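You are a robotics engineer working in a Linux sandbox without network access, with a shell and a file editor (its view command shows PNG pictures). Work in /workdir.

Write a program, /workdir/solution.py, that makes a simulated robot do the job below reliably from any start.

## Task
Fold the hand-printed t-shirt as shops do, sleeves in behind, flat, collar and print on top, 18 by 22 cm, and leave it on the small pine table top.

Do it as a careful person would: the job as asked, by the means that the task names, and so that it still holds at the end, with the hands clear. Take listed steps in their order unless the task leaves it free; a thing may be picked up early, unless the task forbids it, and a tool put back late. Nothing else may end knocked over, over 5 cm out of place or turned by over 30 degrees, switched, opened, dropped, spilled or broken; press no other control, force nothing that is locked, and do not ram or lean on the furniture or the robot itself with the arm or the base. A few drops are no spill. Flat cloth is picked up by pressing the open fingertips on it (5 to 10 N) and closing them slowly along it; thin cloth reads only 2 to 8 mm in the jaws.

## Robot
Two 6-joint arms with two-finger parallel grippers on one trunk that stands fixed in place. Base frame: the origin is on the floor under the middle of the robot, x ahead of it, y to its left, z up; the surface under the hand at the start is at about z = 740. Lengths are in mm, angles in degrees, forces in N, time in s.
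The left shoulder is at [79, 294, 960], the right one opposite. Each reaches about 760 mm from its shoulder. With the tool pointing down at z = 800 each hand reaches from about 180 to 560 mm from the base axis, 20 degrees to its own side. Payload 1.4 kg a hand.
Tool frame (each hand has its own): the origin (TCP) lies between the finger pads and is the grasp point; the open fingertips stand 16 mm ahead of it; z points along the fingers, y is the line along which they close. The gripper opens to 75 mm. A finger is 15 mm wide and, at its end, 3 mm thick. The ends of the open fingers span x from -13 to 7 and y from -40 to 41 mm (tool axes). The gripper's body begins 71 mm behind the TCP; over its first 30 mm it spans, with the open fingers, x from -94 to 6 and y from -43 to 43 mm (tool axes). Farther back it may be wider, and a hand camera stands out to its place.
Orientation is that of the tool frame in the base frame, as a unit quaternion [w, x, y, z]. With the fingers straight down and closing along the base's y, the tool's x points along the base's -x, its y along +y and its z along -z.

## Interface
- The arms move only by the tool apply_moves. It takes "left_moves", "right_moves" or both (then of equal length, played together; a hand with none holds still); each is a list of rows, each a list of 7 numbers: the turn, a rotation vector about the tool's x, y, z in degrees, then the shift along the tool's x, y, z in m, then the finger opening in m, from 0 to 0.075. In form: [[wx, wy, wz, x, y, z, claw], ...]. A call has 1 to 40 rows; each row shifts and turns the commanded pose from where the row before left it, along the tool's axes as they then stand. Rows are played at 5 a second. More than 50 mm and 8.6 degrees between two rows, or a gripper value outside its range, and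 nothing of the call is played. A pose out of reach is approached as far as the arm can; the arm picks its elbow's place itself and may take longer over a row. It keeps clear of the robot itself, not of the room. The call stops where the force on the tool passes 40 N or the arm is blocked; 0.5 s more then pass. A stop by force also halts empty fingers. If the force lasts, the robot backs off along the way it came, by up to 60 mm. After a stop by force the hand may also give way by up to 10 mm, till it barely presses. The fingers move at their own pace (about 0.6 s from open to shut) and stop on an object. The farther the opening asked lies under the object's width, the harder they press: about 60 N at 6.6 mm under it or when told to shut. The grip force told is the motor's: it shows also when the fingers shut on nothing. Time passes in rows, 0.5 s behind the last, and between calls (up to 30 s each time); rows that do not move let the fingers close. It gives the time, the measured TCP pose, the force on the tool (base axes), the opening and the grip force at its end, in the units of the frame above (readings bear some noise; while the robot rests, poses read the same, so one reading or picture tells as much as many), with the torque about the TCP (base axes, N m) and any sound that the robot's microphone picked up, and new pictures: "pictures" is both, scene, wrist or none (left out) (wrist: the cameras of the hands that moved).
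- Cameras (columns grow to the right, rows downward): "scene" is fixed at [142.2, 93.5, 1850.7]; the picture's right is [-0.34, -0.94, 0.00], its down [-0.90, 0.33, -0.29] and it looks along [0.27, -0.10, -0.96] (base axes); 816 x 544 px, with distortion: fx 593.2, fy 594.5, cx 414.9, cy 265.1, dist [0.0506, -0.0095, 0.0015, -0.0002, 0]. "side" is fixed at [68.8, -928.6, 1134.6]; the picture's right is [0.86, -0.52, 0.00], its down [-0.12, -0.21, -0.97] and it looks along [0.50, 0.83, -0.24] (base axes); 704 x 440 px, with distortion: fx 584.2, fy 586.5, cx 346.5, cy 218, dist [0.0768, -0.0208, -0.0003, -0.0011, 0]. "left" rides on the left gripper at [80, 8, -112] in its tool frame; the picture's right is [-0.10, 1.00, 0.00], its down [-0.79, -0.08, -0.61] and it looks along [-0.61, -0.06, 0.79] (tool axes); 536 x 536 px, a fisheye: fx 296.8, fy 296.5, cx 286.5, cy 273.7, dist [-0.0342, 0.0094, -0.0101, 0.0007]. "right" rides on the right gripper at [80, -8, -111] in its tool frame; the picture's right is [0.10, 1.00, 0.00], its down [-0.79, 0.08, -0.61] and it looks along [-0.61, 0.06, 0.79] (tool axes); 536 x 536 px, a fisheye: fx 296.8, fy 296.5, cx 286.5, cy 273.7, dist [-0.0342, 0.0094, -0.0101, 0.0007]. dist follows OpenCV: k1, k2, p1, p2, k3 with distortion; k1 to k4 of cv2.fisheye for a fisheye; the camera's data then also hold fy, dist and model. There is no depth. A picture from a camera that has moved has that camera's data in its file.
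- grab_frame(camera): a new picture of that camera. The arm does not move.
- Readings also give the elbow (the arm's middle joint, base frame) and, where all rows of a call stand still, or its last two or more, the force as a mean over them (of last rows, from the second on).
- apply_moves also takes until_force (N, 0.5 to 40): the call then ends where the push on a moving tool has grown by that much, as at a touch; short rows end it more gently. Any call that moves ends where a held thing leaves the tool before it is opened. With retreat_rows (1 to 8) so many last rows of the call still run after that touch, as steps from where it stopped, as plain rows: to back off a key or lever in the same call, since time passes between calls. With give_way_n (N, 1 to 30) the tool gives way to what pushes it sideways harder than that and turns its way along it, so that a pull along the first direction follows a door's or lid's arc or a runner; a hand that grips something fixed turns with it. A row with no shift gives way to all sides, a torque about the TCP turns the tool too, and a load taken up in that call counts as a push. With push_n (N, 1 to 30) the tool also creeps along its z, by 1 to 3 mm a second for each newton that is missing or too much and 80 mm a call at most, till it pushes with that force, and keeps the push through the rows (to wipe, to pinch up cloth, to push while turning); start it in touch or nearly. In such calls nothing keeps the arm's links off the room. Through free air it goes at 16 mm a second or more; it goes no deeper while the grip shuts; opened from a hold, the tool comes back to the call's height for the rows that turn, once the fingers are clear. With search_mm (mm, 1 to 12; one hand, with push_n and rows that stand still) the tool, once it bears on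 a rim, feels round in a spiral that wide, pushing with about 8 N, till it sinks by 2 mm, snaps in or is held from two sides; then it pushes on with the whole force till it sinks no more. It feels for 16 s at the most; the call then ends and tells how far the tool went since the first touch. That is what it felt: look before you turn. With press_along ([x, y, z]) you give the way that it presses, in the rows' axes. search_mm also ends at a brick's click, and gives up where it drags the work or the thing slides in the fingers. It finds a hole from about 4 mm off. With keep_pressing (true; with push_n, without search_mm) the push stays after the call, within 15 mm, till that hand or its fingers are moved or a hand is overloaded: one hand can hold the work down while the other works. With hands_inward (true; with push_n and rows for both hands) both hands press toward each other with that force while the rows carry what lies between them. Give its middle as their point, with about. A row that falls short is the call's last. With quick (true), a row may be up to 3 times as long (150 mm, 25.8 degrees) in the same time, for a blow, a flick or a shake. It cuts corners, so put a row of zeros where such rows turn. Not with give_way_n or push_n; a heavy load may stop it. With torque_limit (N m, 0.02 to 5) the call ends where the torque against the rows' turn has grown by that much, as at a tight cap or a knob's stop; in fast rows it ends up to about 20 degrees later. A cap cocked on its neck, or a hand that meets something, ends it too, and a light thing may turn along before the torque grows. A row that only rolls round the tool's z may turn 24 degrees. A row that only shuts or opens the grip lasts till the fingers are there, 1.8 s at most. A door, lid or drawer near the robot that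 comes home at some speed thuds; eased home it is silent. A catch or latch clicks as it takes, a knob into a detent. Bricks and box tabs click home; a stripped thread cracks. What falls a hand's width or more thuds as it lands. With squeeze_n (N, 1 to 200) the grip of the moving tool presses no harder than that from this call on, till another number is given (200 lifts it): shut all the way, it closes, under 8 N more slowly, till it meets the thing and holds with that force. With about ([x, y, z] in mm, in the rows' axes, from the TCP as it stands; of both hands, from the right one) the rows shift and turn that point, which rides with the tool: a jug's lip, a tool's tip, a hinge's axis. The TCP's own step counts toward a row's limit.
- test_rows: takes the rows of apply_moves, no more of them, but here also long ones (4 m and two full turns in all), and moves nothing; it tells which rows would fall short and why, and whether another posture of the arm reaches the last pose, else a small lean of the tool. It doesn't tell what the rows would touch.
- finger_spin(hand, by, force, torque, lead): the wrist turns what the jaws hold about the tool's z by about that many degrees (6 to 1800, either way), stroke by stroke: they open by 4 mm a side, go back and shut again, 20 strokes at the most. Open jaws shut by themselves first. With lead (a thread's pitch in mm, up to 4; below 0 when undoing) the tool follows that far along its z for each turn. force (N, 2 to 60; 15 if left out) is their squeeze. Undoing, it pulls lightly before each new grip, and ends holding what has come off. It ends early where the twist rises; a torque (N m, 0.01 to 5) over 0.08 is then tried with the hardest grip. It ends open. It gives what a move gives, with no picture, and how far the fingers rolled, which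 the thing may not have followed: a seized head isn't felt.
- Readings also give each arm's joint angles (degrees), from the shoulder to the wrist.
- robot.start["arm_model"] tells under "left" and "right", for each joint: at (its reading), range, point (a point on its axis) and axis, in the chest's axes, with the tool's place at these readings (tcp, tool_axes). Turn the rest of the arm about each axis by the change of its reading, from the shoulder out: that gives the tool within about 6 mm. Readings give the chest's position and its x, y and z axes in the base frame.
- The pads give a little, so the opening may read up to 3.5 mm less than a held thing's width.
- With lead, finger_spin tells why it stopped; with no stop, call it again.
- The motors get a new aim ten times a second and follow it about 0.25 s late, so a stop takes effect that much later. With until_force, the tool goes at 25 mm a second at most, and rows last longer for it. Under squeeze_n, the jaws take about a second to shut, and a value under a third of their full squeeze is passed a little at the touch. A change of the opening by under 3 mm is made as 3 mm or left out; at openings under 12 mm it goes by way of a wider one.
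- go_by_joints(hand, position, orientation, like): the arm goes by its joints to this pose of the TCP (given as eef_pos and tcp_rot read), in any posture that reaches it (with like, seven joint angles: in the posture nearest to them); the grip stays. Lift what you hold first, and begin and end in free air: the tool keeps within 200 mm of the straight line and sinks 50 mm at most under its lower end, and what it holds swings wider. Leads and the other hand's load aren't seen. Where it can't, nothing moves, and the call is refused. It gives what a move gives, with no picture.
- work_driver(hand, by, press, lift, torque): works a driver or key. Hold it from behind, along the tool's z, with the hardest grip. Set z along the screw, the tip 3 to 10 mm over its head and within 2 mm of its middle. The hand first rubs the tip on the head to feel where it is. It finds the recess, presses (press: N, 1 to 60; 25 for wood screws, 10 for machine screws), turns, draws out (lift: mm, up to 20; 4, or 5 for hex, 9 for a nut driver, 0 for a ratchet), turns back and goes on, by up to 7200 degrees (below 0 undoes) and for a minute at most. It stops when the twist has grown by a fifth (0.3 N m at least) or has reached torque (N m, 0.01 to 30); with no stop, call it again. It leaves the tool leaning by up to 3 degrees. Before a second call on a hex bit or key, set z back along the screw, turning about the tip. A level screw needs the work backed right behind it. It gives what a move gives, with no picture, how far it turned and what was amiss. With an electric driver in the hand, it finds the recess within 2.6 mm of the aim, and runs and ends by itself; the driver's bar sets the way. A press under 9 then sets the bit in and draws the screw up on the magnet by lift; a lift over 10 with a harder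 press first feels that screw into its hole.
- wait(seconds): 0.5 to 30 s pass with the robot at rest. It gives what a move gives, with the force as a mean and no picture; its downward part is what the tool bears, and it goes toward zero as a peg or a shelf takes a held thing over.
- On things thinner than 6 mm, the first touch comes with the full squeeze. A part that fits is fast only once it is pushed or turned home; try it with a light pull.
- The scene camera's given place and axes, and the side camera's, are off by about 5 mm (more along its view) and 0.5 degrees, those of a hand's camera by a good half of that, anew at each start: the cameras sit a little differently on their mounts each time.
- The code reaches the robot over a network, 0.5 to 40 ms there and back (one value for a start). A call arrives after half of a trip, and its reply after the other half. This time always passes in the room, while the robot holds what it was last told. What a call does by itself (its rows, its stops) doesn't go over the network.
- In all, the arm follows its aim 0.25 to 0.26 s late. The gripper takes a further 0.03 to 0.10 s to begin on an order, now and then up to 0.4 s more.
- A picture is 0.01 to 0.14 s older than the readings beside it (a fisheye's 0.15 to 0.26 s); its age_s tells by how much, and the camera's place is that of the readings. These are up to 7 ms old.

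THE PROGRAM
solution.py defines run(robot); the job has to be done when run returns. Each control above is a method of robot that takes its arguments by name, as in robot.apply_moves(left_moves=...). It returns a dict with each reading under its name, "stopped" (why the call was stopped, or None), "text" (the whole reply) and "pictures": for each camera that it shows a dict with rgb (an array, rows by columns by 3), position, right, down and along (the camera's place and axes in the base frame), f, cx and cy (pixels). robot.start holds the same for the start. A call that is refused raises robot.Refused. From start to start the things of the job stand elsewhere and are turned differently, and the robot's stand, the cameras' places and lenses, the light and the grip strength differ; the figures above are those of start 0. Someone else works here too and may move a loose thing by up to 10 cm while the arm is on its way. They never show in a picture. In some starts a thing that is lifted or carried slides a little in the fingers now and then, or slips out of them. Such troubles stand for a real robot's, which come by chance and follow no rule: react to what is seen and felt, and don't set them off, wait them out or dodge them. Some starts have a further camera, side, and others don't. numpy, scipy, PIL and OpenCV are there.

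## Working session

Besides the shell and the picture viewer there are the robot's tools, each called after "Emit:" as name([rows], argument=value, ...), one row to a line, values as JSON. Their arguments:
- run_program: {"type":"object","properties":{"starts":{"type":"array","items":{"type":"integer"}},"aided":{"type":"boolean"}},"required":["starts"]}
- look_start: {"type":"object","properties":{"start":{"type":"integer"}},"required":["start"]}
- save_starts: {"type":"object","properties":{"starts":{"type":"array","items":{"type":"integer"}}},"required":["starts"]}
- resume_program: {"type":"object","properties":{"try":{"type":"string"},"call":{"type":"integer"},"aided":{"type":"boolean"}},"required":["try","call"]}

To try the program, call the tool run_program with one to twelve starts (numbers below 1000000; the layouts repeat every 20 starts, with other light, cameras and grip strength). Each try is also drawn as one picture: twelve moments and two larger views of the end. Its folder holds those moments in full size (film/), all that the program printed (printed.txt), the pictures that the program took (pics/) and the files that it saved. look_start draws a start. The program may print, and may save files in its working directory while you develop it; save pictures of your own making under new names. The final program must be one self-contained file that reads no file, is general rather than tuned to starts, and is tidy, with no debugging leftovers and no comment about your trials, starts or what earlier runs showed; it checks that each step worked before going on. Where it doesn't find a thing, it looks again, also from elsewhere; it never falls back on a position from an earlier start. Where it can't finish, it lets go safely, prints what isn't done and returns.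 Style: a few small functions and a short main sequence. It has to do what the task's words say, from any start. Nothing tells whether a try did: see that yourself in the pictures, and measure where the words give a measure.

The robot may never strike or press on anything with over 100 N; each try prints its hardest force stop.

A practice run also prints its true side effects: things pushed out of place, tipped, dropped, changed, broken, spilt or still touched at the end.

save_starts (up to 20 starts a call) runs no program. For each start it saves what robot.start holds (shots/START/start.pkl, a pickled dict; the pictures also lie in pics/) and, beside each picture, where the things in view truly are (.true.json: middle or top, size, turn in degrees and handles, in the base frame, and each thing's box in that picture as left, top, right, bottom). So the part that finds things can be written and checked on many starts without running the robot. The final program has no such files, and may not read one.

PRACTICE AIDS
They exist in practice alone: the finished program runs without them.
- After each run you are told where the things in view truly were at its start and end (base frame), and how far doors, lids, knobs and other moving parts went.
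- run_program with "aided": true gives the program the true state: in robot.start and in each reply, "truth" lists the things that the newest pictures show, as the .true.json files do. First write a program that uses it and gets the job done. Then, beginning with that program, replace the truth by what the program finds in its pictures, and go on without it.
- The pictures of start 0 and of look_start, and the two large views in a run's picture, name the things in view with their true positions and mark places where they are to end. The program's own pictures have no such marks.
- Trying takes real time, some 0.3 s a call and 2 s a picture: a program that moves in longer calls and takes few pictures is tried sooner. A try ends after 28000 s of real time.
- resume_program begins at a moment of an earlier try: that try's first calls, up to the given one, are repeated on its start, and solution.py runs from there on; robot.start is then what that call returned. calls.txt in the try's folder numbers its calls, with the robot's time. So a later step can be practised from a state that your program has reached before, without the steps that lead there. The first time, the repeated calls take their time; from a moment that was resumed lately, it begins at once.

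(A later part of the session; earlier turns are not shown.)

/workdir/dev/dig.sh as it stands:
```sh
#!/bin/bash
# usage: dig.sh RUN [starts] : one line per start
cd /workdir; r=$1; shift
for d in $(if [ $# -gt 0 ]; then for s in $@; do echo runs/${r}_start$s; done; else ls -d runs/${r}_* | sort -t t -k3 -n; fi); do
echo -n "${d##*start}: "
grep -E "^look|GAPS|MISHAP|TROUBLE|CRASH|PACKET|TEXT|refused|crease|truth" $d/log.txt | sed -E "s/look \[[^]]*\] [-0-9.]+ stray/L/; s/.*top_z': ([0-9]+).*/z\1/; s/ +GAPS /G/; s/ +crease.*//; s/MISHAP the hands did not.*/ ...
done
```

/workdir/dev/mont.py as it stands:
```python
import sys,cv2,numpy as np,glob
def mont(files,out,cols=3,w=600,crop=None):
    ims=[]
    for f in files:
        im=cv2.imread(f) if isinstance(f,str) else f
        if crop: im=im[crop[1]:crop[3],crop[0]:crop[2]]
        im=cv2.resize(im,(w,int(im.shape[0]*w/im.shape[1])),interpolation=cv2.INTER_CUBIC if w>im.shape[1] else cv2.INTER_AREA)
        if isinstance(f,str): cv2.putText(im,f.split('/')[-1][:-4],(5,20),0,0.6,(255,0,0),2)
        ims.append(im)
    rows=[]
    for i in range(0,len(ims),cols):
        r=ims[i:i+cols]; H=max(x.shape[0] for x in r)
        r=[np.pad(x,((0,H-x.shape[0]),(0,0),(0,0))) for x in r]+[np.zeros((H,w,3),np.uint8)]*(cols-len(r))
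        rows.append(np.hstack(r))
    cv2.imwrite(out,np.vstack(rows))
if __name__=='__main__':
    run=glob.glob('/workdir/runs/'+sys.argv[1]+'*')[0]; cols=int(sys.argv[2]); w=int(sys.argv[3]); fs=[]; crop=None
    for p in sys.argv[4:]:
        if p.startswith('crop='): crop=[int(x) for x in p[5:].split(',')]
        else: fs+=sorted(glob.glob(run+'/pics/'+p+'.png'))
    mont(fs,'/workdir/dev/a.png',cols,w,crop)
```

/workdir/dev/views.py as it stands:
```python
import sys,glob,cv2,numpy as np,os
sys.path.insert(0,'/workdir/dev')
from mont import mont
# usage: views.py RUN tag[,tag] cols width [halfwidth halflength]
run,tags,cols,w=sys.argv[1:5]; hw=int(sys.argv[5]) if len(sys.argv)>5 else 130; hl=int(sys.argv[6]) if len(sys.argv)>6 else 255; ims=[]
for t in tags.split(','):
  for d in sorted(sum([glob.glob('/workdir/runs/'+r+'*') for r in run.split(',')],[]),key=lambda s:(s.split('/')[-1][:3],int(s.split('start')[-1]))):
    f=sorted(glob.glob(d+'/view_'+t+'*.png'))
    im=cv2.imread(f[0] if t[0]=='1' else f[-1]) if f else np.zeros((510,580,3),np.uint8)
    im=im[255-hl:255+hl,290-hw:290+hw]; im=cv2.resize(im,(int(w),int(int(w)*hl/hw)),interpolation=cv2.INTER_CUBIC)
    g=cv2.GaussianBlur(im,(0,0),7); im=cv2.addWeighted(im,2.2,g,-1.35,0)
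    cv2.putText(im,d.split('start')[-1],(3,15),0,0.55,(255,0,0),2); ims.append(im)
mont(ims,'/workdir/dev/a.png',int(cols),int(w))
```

Emit:
run_program(starts=[2,8,9,19,14,15,17,11,12,13,16,18], aided=true)

```text
start 2: the program ran to its end; ended at 199 s after 161 calls; force stops 0; side effects: none; picture: runs/015_start2/film.png
truly, at the start (base frame, mm): small pine table top top [570.0, -189.0, 740.0], turned -90.0 degrees; hand-printed t-shirt middle [563.0, -212.0, 742.0], its own corners (two of the hem, then the upper outer ends) [[349.0, -401.0, 742.0], [316.0, -69.0, 742.0], [653.0, 50.0, 743.0], [702.0, -452.0, 743.0]], the middle of its top edge [765.0, -193.0, 742.0], 100% lying open; red boat layer middle [395.0, -700.0, 791.0], turned -90.0 degrees
truly, at the end (base frame, mm): small pine table top top [570.0, -189.0, 740.0], turned -90.0 degrees; hand-printed t-shirt middle [486.0, 21.0, 747.0], its own corners (two of the hem, then the upper outer ends) [[691.0, 93.0, 760.0], [697.0, 23.0, 757.0], [390.0, 37.0, 759.0], [406.0, -52.0, 751.0]], the middle of its top edge [301.0, 11.0, 742.0], 51% lying open; red boat layer middle [395.0, -700.0, 791.0], turned -90.0 degrees; green dune layer middle [438.0, -699.0, 791.0], turned -90.0 degrees; yellow sky layer middle [479.0, -700.0, 791.0], turned -90.0 degrees; blue wave layer middle [521.0, -700.0, 791.0], turned -90.0 degrees; layer stand middle [500.0, -700.0, 751.0], turned -90.0 degrees
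Trying again: stopped in row 6 (left hand): the held thing left the tool; the commanded pose is now the measured one.
Trying again: a hand did not catch the cloth.
Not done: the shirt does not lie flat in the shape it should have.

start 8: the program ran to its end; ended at 133 s after 109 calls; force stops 0; side effects: none; picture: runs/015_start8/film.png
truly, at the start (base frame, mm): small pine table top top [570.0, -139.0, 740.0], turned -90.0 degrees; hand-printed t-shirt middle [557.0, -195.0, 742.0], its own corners (two of the hem, then the upper outer ends) [[336.0, -375.0, 742.0], [316.0, -43.0, 742.0], [656.0, 64.0, 743.0], [687.0, -439.0, 743.0]], the middle of its top edge [760.0, -182.0, 742.0], 100% lying open
truly, at the end (base frame, mm): small pine table top top [570.0, -139.0, 740.0], turned -90.0 degrees; hand-printed t-shirt middle [480.0, 24.0, 747.0], its own corners (two of the hem, then the upper outer ends) [[670.0, 138.0, 758.0], [697.0, 55.0, 772.0], [378.0, -6.0, 765.0], [394.0, -41.0, 750.0]], the middle of its top edge [297.0, -27.0, 742.0], 54% lying open; red boat layer middle [395.0, -650.0, 791.0], turned -90.0 degrees; green dune layer middle [438.0, -649.0, 791.0], turned -90.0 degrees; yellow sky layer middle [479.0, -650.0, 791.0], turned -90.0 degrees; blue wave layer middle [521.0, -650.0, 791.0], turned -90.0 degrees; layer stand middle [500.0, -650.0, 751.0], turned -90.0 degrees; white window layer middle [561.0, -649.0, 791.0], turned -90.0 degrees
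Not done: the shirt does not lie flat in the shape it should have.

start 9: the program ran to its end; ended at 172 s after 145 calls; force stops 0; side effects: none; picture: runs/015_start9/film.png
truly, at the start (base frame, mm): small pine table top top [420.0, -39.0, 740.0], turned -90.0 degrees; hand-printed t-shirt middle [437.0, -2.0, 742.0], its own corners (two of the hem, then the upper outer ends) [[195.0, -152.0, 742.0], [218.0, 180.0, 742.0], [569.0, 242.0, 743.0], [534.0, -262.0, 743.0]], the middle of its top edge [639.0, -16.0, 742.0], 100% lying open
truly, at the end (base frame, mm): small pine table top top [420.0, -39.0, 740.0], turned -90.0 degrees; hand-printed t-shirt middle [410.0, -10.0, 756.0], its own corners (two of the hem, then the upper outer ends) [[507.0, 60.0, 757.0], [520.0, 9.0, 758.0], [438.0, -6.0, 745.0], [435.0, -59.0, 766.0]], the middle of its top edge [411.0, -14.0, 771.0], 27% lying open; red boat layer middle [245.0, -549.0, 791.0], turned -90.0 degrees; green dune layer middle [289.0, -549.0, 791.0], turned -90.0 degrees; yellow sky layer middle [329.0, -549.0, 791.0], turned -90.0 degrees; blue wave layer middle [371.0, -549.0, 791.0], turned -90.0 degrees; layer stand middle [350.0, -549.0, 751.0], turned -90.0 degrees; white window layer middle [411.0, -549.0, 791.0], turned -90.0 degrees; purple cliff layer middle [455.0, -549.0, 791.0], turned -90.0 degrees; tunnel card plinth middle [325.0, -739.0, 750.0], turned -90.0 degrees
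Trying again: stopped in row 1 (left hand): the arm was blocked (arm near the other arm); the commanded pose is now the measured one.
Not done: the shirt does not lie flat in the shape it should have.

start 19: the program ran to its end; ended at 171 s after 140 calls; force stops 0; side effects: none; picture: runs/015_start19/film.png
truly, at the start (base frame, mm): small pine table top top [420.0, -139.0, 740.0], turned -90.0 degrees; hand-printed t-shirt middle [440.0, -186.0, 742.0], its own corners (two of the hem, then the upper outer ends) [[172.0, -282.0, 742.0], [263.0, 38.0, 742.0], [620.0, 26.0, 743.0], [481.0, -460.0, 743.0]], the middle of its top edge [635.0, -241.0, 742.0], 100% lying open
truly, at the end (base frame, mm): small pine table top top [420.0, -139.0, 740.0], turned -90.0 degrees; hand-printed t-shirt middle [413.0, -14.0, 754.0], its own corners (two of the hem, then the upper outer ends) [[499.0, 32.0, 753.0], [522.0, -20.0, 751.0], [475.0, -46.0, 755.0], [421.0, -51.0, 765.0]], the middle of its top edge [506.0, 22.0, 747.0], 27% lying open; red boat layer middle [245.0, -649.0, 791.0], turned -90.0 degrees; green dune layer middle [289.0, -649.0, 791.0], turned -90.0 degrees; yellow sky layer middle [329.0, -649.0, 791.0], turned -90.0 degrees; blue wave layer middle [371.0, -649.0, 791.0], turned -90.0 degrees; layer stand middle [350.0, -649.0, 751.0], turned -90.0 degrees; white window layer middle [411.0, -649.0, 791.0], turned -90.0 degrees; purple cliff layer middle [455.0, -649.0, 791.0], turned -90.0 degrees; tunnel card plinth middle [325.0, -839.0, 750.0], turned -90.0 degrees
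The folded shirt measures 193 by 227 mm.

start 14: the program ran to its end; ended at 171 s after 140 calls; force stops 0; side effects: none; picture: runs/015_start14/film.png
truly, at the start (base frame, mm): small pine table top top [470.0, -39.0, 740.0], turned -90.0 degrees; hand-printed t-shirt middle [475.0, -9.0, 742.0], its own corners (two of the hem, then the upper outer ends) [[295.0, -231.0, 742.0], [208.0, 91.0, 742.0], [519.0, 264.0, 743.0], [652.0, -223.0, 743.0]], the middle of its top edge [671.0, 44.0, 742.0], 100% lying open
truly, at the end (base frame, mm): small pine table top top [470.0, -39.0, 740.0], turned -90.0 degrees; hand-printed t-shirt middle [421.0, -17.0, 757.0], its own corners (two of the hem, then the upper outer ends) [[516.0, 30.0, 751.0], [523.0, 0.0, 758.0], [447.0, 35.0, 753.0], [454.0, -65.0, 754.0]], the middle of its top edge [423.0, -7.0, 770.0], 26% lying open; red boat layer middle [295.0, -549.0, 791.0], turned -90.0 degrees; green dune layer middle [339.0, -549.0, 791.0], turned -90.0 degrees; yellow sky layer middle [379.0, -549.0, 791.0], turned -90.0 degrees; blue wave layer middle [421.0, -549.0, 791.0], turned -90.0 degrees; layer stand middle [400.0, -549.0, 751.0], turned -90.0 degrees; white window layer middle [461.0, -549.0, 791.0], turned -90.0 degrees; purple cliff layer middle [505.0, -549.0, 791.0], turned -90.0 degrees; tunnel card plinth middle [375.0, -739.0, 750.0], turned -90.0 degrees
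Trying again: stopped in row 1 (left hand): the arm was blocked (arm near the other arm); the commanded pose is now the measured one.
Not done: the shirt does not lie flat in the shape it should have.

start 15: the program ran to its end; ended at 171 s after 143 calls; force stops 0; side effects: none; picture: runs/015_start15/film.png
truly, at the start (base frame, mm): small pine table top top [470.0, 11.0, 740.0], turned -90.0 degrees; hand-printed t-shirt middle [478.0, 11.0, 742.0], its own corners (two of the hem, then the upper outer ends) [[304.0, -215.0, 742.0], [208.0, 104.0, 742.0], [516.0, 285.0, 743.0], [660.0, -198.0, 743.0]], the middle of its top edge [672.0, 69.0, 742.0], 100% lying open
truly, at the end (base frame, mm): small pine table top top [470.0, 11.0, 740.0], turned -90.0 degrees; hand-printed t-shirt middle [413.0, 5.0, 753.0], its own corners (two of the hem, then the upper outer ends) [[514.0, 66.0, 757.0], [510.0, 22.0, 756.0], [432.0, 46.0, 750.0], [434.0, -56.0, 757.0]], the middle of its top edge [508.0, 34.0, 758.0], 26% lying open; red boat layer middle [295.0, -500.0, 791.0], turned -90.0 degrees; green dune layer middle [338.0, -499.0, 791.0], turned -90.0 degrees; yellow sky layer middle [379.0, -500.0, 791.0], turned -90.0 degrees; blue wave layer middle [421.0, -500.0, 791.0], turned -90.0 degrees; layer stand middle [400.0, -500.0, 751.0], turned -90.0 degrees; white window layer middle [461.0, -499.0, 791.0], turned -90.0 degrees; tunnel card plinth middle [375.0, -689.0, 750.0], turned -90.0 degrees; purple cliff layer middle [505.0, -499.0, 791.0], turned -90.0 degrees
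Trying again: stopped in row 1 (left hand): the arm was blocked (forearm on the other arm); the commanded pose is now the measured one.
Not done: the shirt does not lie flat in the shape it should have.

start 17: the program ran to its end; ended at 167 s after 137 calls; force stops 0; side effects: none; picture: runs/015_start17/film.png
truly, at the start (base frame, mm): small pine table top top [520.0, -89.0, 740.0], turned -90.0 degrees; hand-printed t-shirt middle [515.0, -79.0, 742.0], its own corners (two of the hem, then the upper outer ends) [[336.0, -301.0, 742.0], [247.0, 20.0, 742.0], [559.0, 194.0, 743.0], [693.0, -292.0, 743.0]], the middle of its top edge [710.0, -25.0, 742.0], 100% lying open; red boat layer middle [345.0, -600.0, 791.0], turned -90.0 degrees
truly, at the end (base frame, mm): small pine table top top [520.0, -89.0, 740.0], turned -90.0 degrees; hand-printed t-shirt middle [411.0, 7.0, 758.0], its own corners (two of the hem, then the upper outer ends) [[503.0, 65.0, 761.0], [529.0, -23.0, 753.0], [462.0, -3.0, 746.0], [440.0, 52.0, 757.0]], the middle of its top edge [406.0, 9.0, 773.0], 27% lying open; red boat layer middle [345.0, -600.0, 791.0], turned -90.0 degrees; green dune layer middle [388.0, -599.0, 791.0], turned -90.0 degrees; yellow sky layer middle [429.0, -600.0, 791.0], turned -90.0 degrees; blue wave layer middle [471.0, -600.0, 791.0], turned -90.0 degrees; layer stand middle [450.0, -600.0, 751.0], turned -90.0 degrees; white window layer middle [511.0, -599.0, 791.0], turned -90.0 degrees; purple cliff layer middle [555.0, -599.0, 791.0], turned -90.0 degrees; tunnel card plinth middle [425.0, -789.0, 750.0], turned -90.0 degrees
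Trying again: stopped in row 7 (left hand): the arm was blocked (arm near the other arm); the commanded pose is now the measured one.
Not done: the shirt does not lie flat in the shape it should have.

start 11: the program ran to its end; ended at 242 s after 202 calls; force stops 0; side effects: none; picture: runs/015_start11/film.png
truly, at the start (base frame, mm): small pine table top top [470.0, -139.0, 740.0], turned -90.0 degrees; hand-printed t-shirt middle [489.0, -100.0, 742.0], its own corners (two of the hem, then the upper outer ends) [[240.0, -239.0, 742.0], [278.0, 92.0, 742.0], [632.0, 138.0, 743.0], [575.0, -363.0, 743.0]], the middle of its top edge [691.0, -123.0, 742.0], 100% lying open
truly, at the end (base frame, mm): small pine table top top [470.0, -139.0, 740.0], turned -90.0 degrees; hand-printed t-shirt middle [429.0, -6.0, 757.0], its own corners (two of the hem, then the upper outer ends) [[509.0, 68.0, 757.0], [517.0, 26.0, 760.0], [445.0, 33.0, 749.0], [463.0, -71.0, 752.0]], the middle of its top edge [440.0, -12.0, 777.0], 26% lying open; red boat layer middle [295.0, -650.0, 791.0], turned -90.0 degrees; green dune layer middle [338.0, -649.0, 791.0], turned -90.0 degrees; yellow sky layer middle [379.0, -650.0, 791.0], turned -90.0 degrees; blue wave layer middle [421.0, -650.0, 791.0], turned -90.0 degrees; layer stand middle [400.0, -650.0, 751.0], turned -90.0 degrees; white window layer middle [461.0, -649.0, 791.0], turned -90.0 degrees; purple cliff layer middle [505.0, -649.0, 791.0], turned -90.0 degrees; tunnel card plinth middle [375.0, -839.0, 750.0], turned -90.0 degrees
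truly, parts that move: door lever turns from 0 (shut) to 40 (open) degrees: -0 at the start, -0 to -0 on the way, -0 at the end; door turns from 0 (shut) to 100 (open) degrees: 0 at the start, 0 to 0 on the way, 0 at the end
Trying again: stopped in row 1 (left hand): the arm was blocked (forearm on the other arm); the commanded pose is now the measured one.
Trying again: the hands did not come to bear on the table.
Trying again: the hands did not come to bear on the table.
Trying again: the hands did not come to bear on the table.
Not done: a fold failed time after time.

start 12: the program ran to its end; ended at 169 s after 139 calls; force stops 0; side effects: none; picture: runs/015_start12/film.png
truly, at the start (base frame, mm): small pine table top top [520.0, -89.0, 740.0], turned -90.0 degrees; hand-printed t-shirt middle [514.0, -75.0, 742.0], its own corners (two of the hem, then the upper outer ends) [[259.0, -203.0, 742.0], [311.0, 126.0, 742.0], [667.0, 156.0, 743.0], [588.0, -342.0, 743.0]], the middle of its top edge [714.0, -107.0, 742.0], 100% lying open; red boat layer middle [345.0, -600.0, 791.0], turned -90.0 degrees; green dune layer middle [388.0, -599.0, 791.0], turned -90.0 degrees; yellow sky layer middle [429.0, -600.0, 791.0], turned -90.0 degrees; blue wave layer middle [471.0, -600.0, 791.0], turned -90.0 degrees
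truly, at the end (base frame, mm): small pine table top top [520.0, -89.0, 740.0], turned -90.0 degrees; hand-printed t-shirt middle [422.0, -4.0, 755.0], its own corners (two of the hem, then the upper outer ends) [[521.0, 55.0, 752.0], [521.0, 1.0, 765.0], [488.0, 9.0, 749.0], [450.0, -48.0, 760.0]], the middle of its top edge [418.0, 19.0, 768.0], 27% lying open; red boat layer middle [345.0, -600.0, 791.0], turned -90.0 degrees; green dune layer middle [388.0, -599.0, 791.0], turned -90.0 degrees; yellow sky layer middle [429.0, -600.0, 791.0], turned -90.0 degrees; blue wave layer middle [471.0, -600.0, 791.0], turned -90.0 degrees; layer stand middle [450.0, -600.0, 751.0], turned -90.0 degrees; white window layer middle [511.0, -599.0, 791.0], turned -90.0 degrees; purple cliff layer middle [555.0, -599.0, 791.0], turned -90.0 degrees; tunnel card plinth middle [425.0, -789.0, 750.0], turned -90.0 degrees
Trying again: stopped in row 2 (left hand): the arm was blocked (hand on the other arm); the commanded pose is now the measured one.
Not done: the shirt does not lie flat in the shape it should have.

start 13: the program ran to its end; ended at 173 s after 138 calls; force stops 0; side effects: none; picture: runs/015_start13/film.png
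truly, at the start (base frame, mm): small pine table top top [470.0, -89.0, 740.0], turned -90.0 degrees; hand-printed t-shirt middle [496.0, -114.0, 742.0], its own corners (two of the hem, then the upper outer ends) [[301.0, -322.0, 742.0], [237.0, 5.0, 742.0], [560.0, 156.0, 743.0], [657.0, -339.0, 743.0]], the middle of its top edge [695.0, -74.0, 742.0], 100% lying open
truly, at the end (base frame, mm): small pine table top top [470.0, -89.0, 740.0], turned -90.0 degrees; hand-printed t-shirt middle [425.0, 7.0, 753.0], its own corners (two of the hem, then the upper outer ends) [[526.0, 69.0, 757.0], [539.0, -8.0, 755.0], [479.0, -37.0, 755.0], [419.0, -34.0, 766.0]], the middle of its top edge [517.0, 39.0, 746.0], 28% lying open; red boat layer middle [295.0, -600.0, 791.0], turned -90.0 degrees; green dune layer middle [338.0, -599.0, 791.0], turned -90.0 degrees; yellow sky layer middle [379.0, -600.0, 791.0], turned -90.0 degrees; blue wave layer middle [421.0, -600.0, 791.0], turned -90.0 degrees; layer stand middle [400.0, -600.0, 751.0], turned -90.0 degrees; white window layer middle [461.0, -599.0, 791.0], turned -90.0 degrees; purple cliff layer middle [505.0, -599.0, 791.0], turned -90.0 degrees; tunnel card plinth middle [375.0, -789.0, 750.0], turned -90.0 degrees
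Trying again: stopped in row 9 (left hand): the arm was blocked (hand on the other arm); the commanded pose is now the measured one.
Not done: the shirt does not lie flat in the shape it should have.

start 16: the program ran to its end; ended at 171 s after 140 calls; force stops 0; side effects: none; picture: runs/015_start16/film.png
truly, at the start (base frame, mm): small pine table top top [520.0, -39.0, 740.0], turned -90.0 degrees; hand-printed t-shirt middle [499.0, -90.0, 742.0], its own corners (two of the hem, then the upper outer ends) [[291.0, -285.0, 742.0], [248.0, 45.0, 742.0], [581.0, 175.0, 743.0], [645.0, -326.0, 743.0]], the middle of its top edge [700.0, -64.0, 742.0], 100% lying open
truly, at the end (base frame, mm): small pine table top top [520.0, -39.0, 740.0], turned -90.0 degrees; hand-printed t-shirt middle [403.0, 1.0, 757.0], its own corners (two of the hem, then the upper outer ends) [[501.0, 66.0, 759.0], [519.0, 3.0, 764.0], [424.0, 39.0, 745.0], [434.0, -56.0, 765.0]], the middle of its top edge [402.0, -2.0, 773.0], 27% lying open; red boat layer middle [345.0, -550.0, 791.0], turned -90.0 degrees; green dune layer middle [388.0, -549.0, 791.0], turned -90.0 degrees; yellow sky layer middle [429.0, -550.0, 791.0], turned -90.0 degrees; blue wave layer middle [471.0, -550.0, 791.0], turned -90.0 degrees; layer stand middle [450.0, -550.0, 751.0], turned -90.0 degrees; white window layer middle [511.0, -549.0, 791.0], turned -90.0 degrees; tunnel card plinth middle [425.0, -739.0, 750.0], turned -90.0 degrees; purple cliff layer middle [555.0, -549.0, 791.0], turned -90.0 degrees
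The folded shirt measures 195 by 220 mm.

start 18: the program ran to its end; ended at 164 s after 137 calls; force stops 0; side effects: none; picture: runs/015_start18/film.png
truly, at the start (base frame, mm): small pine table top top [470.0, -39.0, 740.0], turned -90.0 degrees; hand-printed t-shirt middle [475.0, -94.0, 742.0], its own corners (two of the hem, then the upper outer ends) [[251.0, -269.0, 742.0], [237.0, 63.0, 742.0], [580.0, 163.0, 743.0], [600.0, -341.0, 743.0]], the middle of its top edge [678.0, -85.0, 742.0], 100% lying open
truly, at the end (base frame, mm): small pine table top top [470.0, -39.0, 740.0], turned -90.0 degrees; hand-printed t-shirt middle [409.0, -5.0, 754.0], its own corners (two of the hem, then the upper outer ends) [[506.0, 40.0, 756.0], [516.0, -2.0, 751.0], [442.0, 7.0, 753.0], [444.0, -35.0, 759.0]], the middle of its top edge [501.0, 32.0, 755.0], 27% lying open; red boat layer middle [295.0, -549.0, 791.0], turned -90.0 degrees; green dune layer middle [339.0, -549.0, 791.0], turned -90.0 degrees; yellow sky layer middle [379.0, -549.0, 791.0], turned -90.0 degrees; blue wave layer middle [421.0, -549.0, 791.0], turned -90.0 degrees; layer stand middle [400.0, -549.0, 751.0], turned -90.0 degrees; white window layer middle [461.0, -549.0, 791.0], turned -90.0 degrees; purple cliff layer middle [505.0, -549.0, 791.0], turned -90.0 degrees; tunnel card plinth middle [375.0, -739.0, 750.0], turned -90.0 degrees
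Trying again: stopped in row 9 (left hand): the arm was blocked (arm near the other arm); the commanded pose is now the measured one.
Not done: the shirt does not lie flat in the shape it should have.
```

```bash
cd /workdir; sed -i 's/ +crease \/c\/; s\/ pushed \/p\/;/ +crease.*\/\/;/' dev/dig.sh; dev/dig.sh 015 | grep . ; python3 dev/views.py 015 2_,end 12 130; cp dev/a.png dev/b.png; python3 dev/views.py 015 end 6 260 130 140
```

```text
2: L 5.1  G[3 2.6]  L 5 [70 76 81 78 74] L 2 [84 86 83 78 75] G[1 3.0]  MISHAP stopped in row 6 (left hand): the held thing left the tool; the commanded pose is now the measured one L 12 [84 87 84 77 72] G[3 2.4]  L 8 [166 181 188 185 178] L 17 [189 194 192 187 169] short G[0 3.8] MISHAP a hand did not catch the cloth L 20 [190 195 194 186 174] short short short L 29 [187 187 193 186 166] STRAY z770 
8: L 4.2  G[4 2.5]  L 4 [99 97 95 97 99] L 2 [79 77 74 71 70] G[3 2.5]  L 9 [163 172 177 177 171] short L 22 [191 193 194 196 186] STRAY z772 
9: L 3.4  G[4 2.2]  L 4 [94 95 93 92 92] L 4 [95 92 89 90 91] G[4 2.6]  L 5 [180 183 181 179 172] L 17 [183 184 180 180 171] G[1 3.3] short short short short MISHAP stopped in row 1 (left hand): the arm was blocked (arm near the other arm); the commanded pose is now the measured one L 70 ? STRAY z815 
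11: L 4.8  G[3 3.0]  L 4 [87 91 92 89 89] L 2 [89 89 89 88 88] short G[3 2.2]  L 5 [173 179 181 175 169] L 8 [179 180 179 174 168] G[4 4.1] short short short short MISHAP stopped in row 1 (left hand): the arm was blocked (forearm on the other arm); the commanded pose is now the measured one L 14 ? short short short NOTOUCH L 15 ? short short short NOTOUCH L 15 ? short short short NOTOUCH L 15 ? TROUBLE a fold failed time
12: L 3.3  G[2 2.5]  L 4 [88 90 86 84 83] L 3 [90 89 86 84 85] G[4 2.9]  L 10 [161 181 184 183 181] L 14 [179 184 183 182 176] G[2 3.6] short short MISHAP stopped in row 2 (left hand): the arm was blocked (hand on the other arm); the commanded pose is now the measured one L 69 ? STRAY z814 
13: L 9.3  G[4 2.5]  L 5 [81 87 85 79 78] L 3 [88 87 85 82 83] short G[3 3.0]  L 9 [183 188 185 180 176] L 17 [190 188 184 181 175] G[2 4.5] MISHAP stopped in row 9 (left hand): the arm was blocked (hand on the other arm); the commanded pose is now the measured one L 72 ? STRAY z781 
14: L 4.0  G[2 2.3]  L 5 [87 91 90 87 88] L 4 [88 89 86 86 88] G[2 2.5]  L 7 [169 179 182 181 179] short L 16 [172 179 182 182 177] G[2 3.5] short short short MISHAP stopped in row 1 (left hand): the arm was blocked (arm near the other arm); the commanded pose is now the measured one L 69 ? STRAY z818 
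15: L 4.5  G[4 2.6]  L 5 [93 93 90 84 80] L 4 [90 88 87 83 82] G[2 2.6]  L 5 [169 178 181 177 175] L 17 [176 181 180 179 175] G[2 4.1] short short MISHAP stopped in row 1 (left hand): the arm was blocked (forearm on the other arm); the commanded pose is now the measured one L 72 ? STRAY z779 
16: L 11.5  G[2 2.5]  L 5 [78 90 90 87 84] L 3 [86 89 88 86 86] short G[2 2.5]  L 5 [177 181 177 174 167] L 16 [180 184 178 174 168] G[3 2.9] short short short short short short short PACKET 195 220 3890 z812 
17: L 6.5  G[2 2.9]  L 5 [75 81 84 82 79] L 3 [81 83 83 83 83] short G[2 2.9]  L 7 [186 188 181 176 169] L 14 [198 194 183 177 164] G[4 3.6] short MISHAP stopped in row 7 (left hand): the arm was blocked (arm near the other arm); the commanded pose is now the measured one L 77 ? STRAY z820 
18: L 4.1  G[2 2.6]  L 5 [77 86 88 86 86] L 2 [84 86 87 86 86] G[2 3.2]  L 5 [165 179 186 184 178] short L 15 [173 183 185 183 177] G[4 4.0] MISHAP stopped in row 9 (left hand): the arm was blocked (arm near the other arm); the commanded pose is now the measured one L 67 ? STRAY z785 
19: L 5.1  G[4 2.5]  L 4 [68 73 76 71 68] L 2 [78 80 80 78 78] G[4 2.7]  L 10 [178 183 183 177 171] L 16 [185 183 183 177 170] G[3 4.0] short short short short short short PACKET 193 227 6767 z789 
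```

View /workdir/dev/b.png

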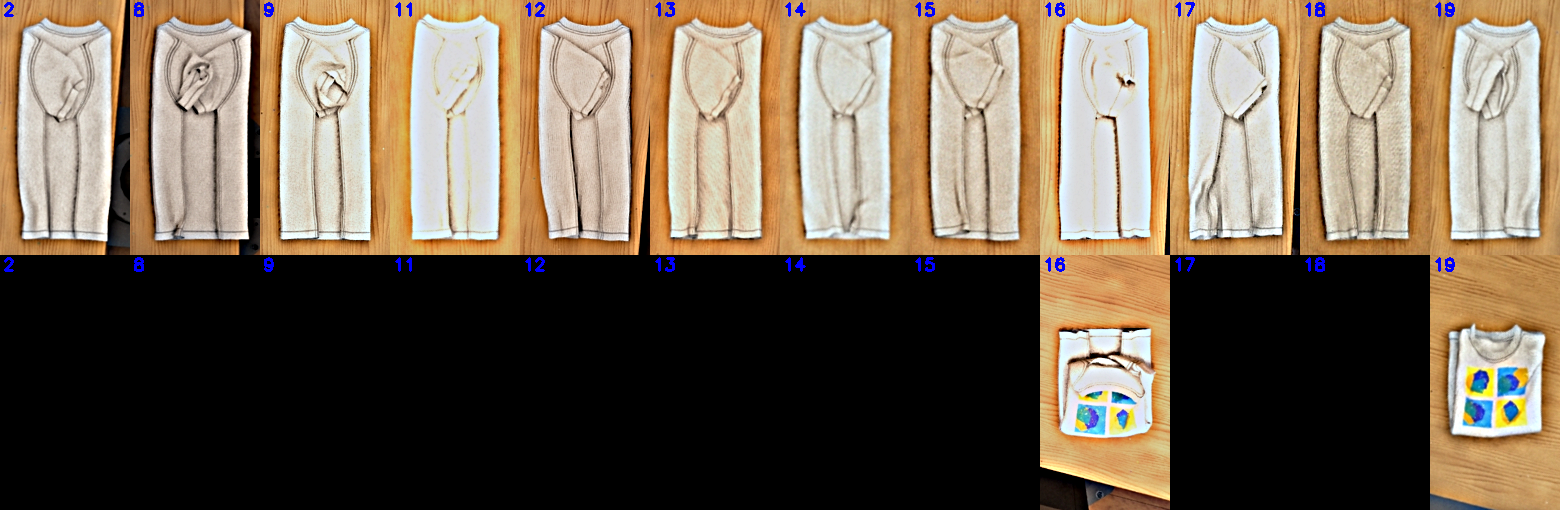

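```bash
cd /workdir; for s in 2 8 11 13 17 18; do echo -n "s$s "; grep sweepz runs/015_start$s/log.txt | sed -n '2,5p;7,10p' | tr -d 'a-z\n' | tr -s ' '; echo; grep "^look" runs/015_start$s/log.txt | cut -c6-27 | head -5| tr '\n' ' '; echo; done; grep TEXT runs/015_start11/log.txt | head -1 | cut -c1-200
```

```text
s2  [ 6.4 10.6] [7.2 9.1] [ 8. 10.5] [ 7.9 12. ] [ 8.3 17.9] [ 2.8 11.6] [ 3.4 17. ] [ 7. 18.7]
[431.4  73.9] -68.6 st [427.1  71.2] -69.7 st [363.8 106.4] -92.6 st [371.7 104.6] -93.2 st [349.1 107.7] -85.6 st 
s8  [10. 13.5] [ 8.5 15. ] [10.1 15.7] [13.1 13.4] [11.6 21.8] [ 3.1 14.6] [ 6.8 20.8] [10.9 23.6]
[418.8  84.1] -69.6 st [405.4  79.2] -69.1 st [340.5 114. ] -91.4 st [343.1 114.2] -88.6 st [683.9 101. ] -160.8 s 
s11  [11. 10.2] [ 8.5 10.6] [10. 15.3] [11.5 7.2] [11.8 31.1] [ 5.1 20.9] [ 8.8 25. ] [11. 25.2]
[398.2  97.3] -68.5 st [383.9  94.7] -67.4 st [339.5 111. ] -91.9 st [340.5 114. ] -89.4 st [687.   77.3] -167.9 s 
s13  [ 9. 11.1] [5.5 8.9] [ 7.9 12.5] [8.9 8.6] [ 9. 18.1] [ 4.8 11.7] [ 4.8 18.2] [ 6.2 20.7]
[388.3  92.9] -67.2 st [376.   85.4] -66.7 st [343.9 110.9] -91.3 st [305.  111.1] -81.6 st [681.4  74.1] -167.7 s 
s17  [ 7.9 18.1] [ 6. 18.3] [ 7.6 19.7] [ 8.5 18.6] [ 7.6 22. ] [ 4.1 16.6] [ 4.8 21.1] [ 6.2 22.6]
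[410.1 126.5] -69.0 st [400.7 121.6] -70.2 st [342.1 112.8] -91.5 st [328.3 112.2] -87.4 st [688.8  80.5] -165.6 s 
s18  [12.6 18.4] [13.4 17.7] [12.8 19.5] [14.3 19.7] [14.7 25.4] [ 4.5 19.7] [12.8 26.8] [15.4 26.1]
[385.8 118.4] -68.4 st [375.2 117.3] -69.6 st [344.1 111.5] -91.6 st [350.2 112.8] -90.5 st [680.   73.7] -165.0 s 
   TEXT ['right hand out of reach, approached as far as the arm can: row 18 (row 18: joint 4 at its end (1 is at the shoulder); short by 25.0 mm and 7.0 degrees)']
```

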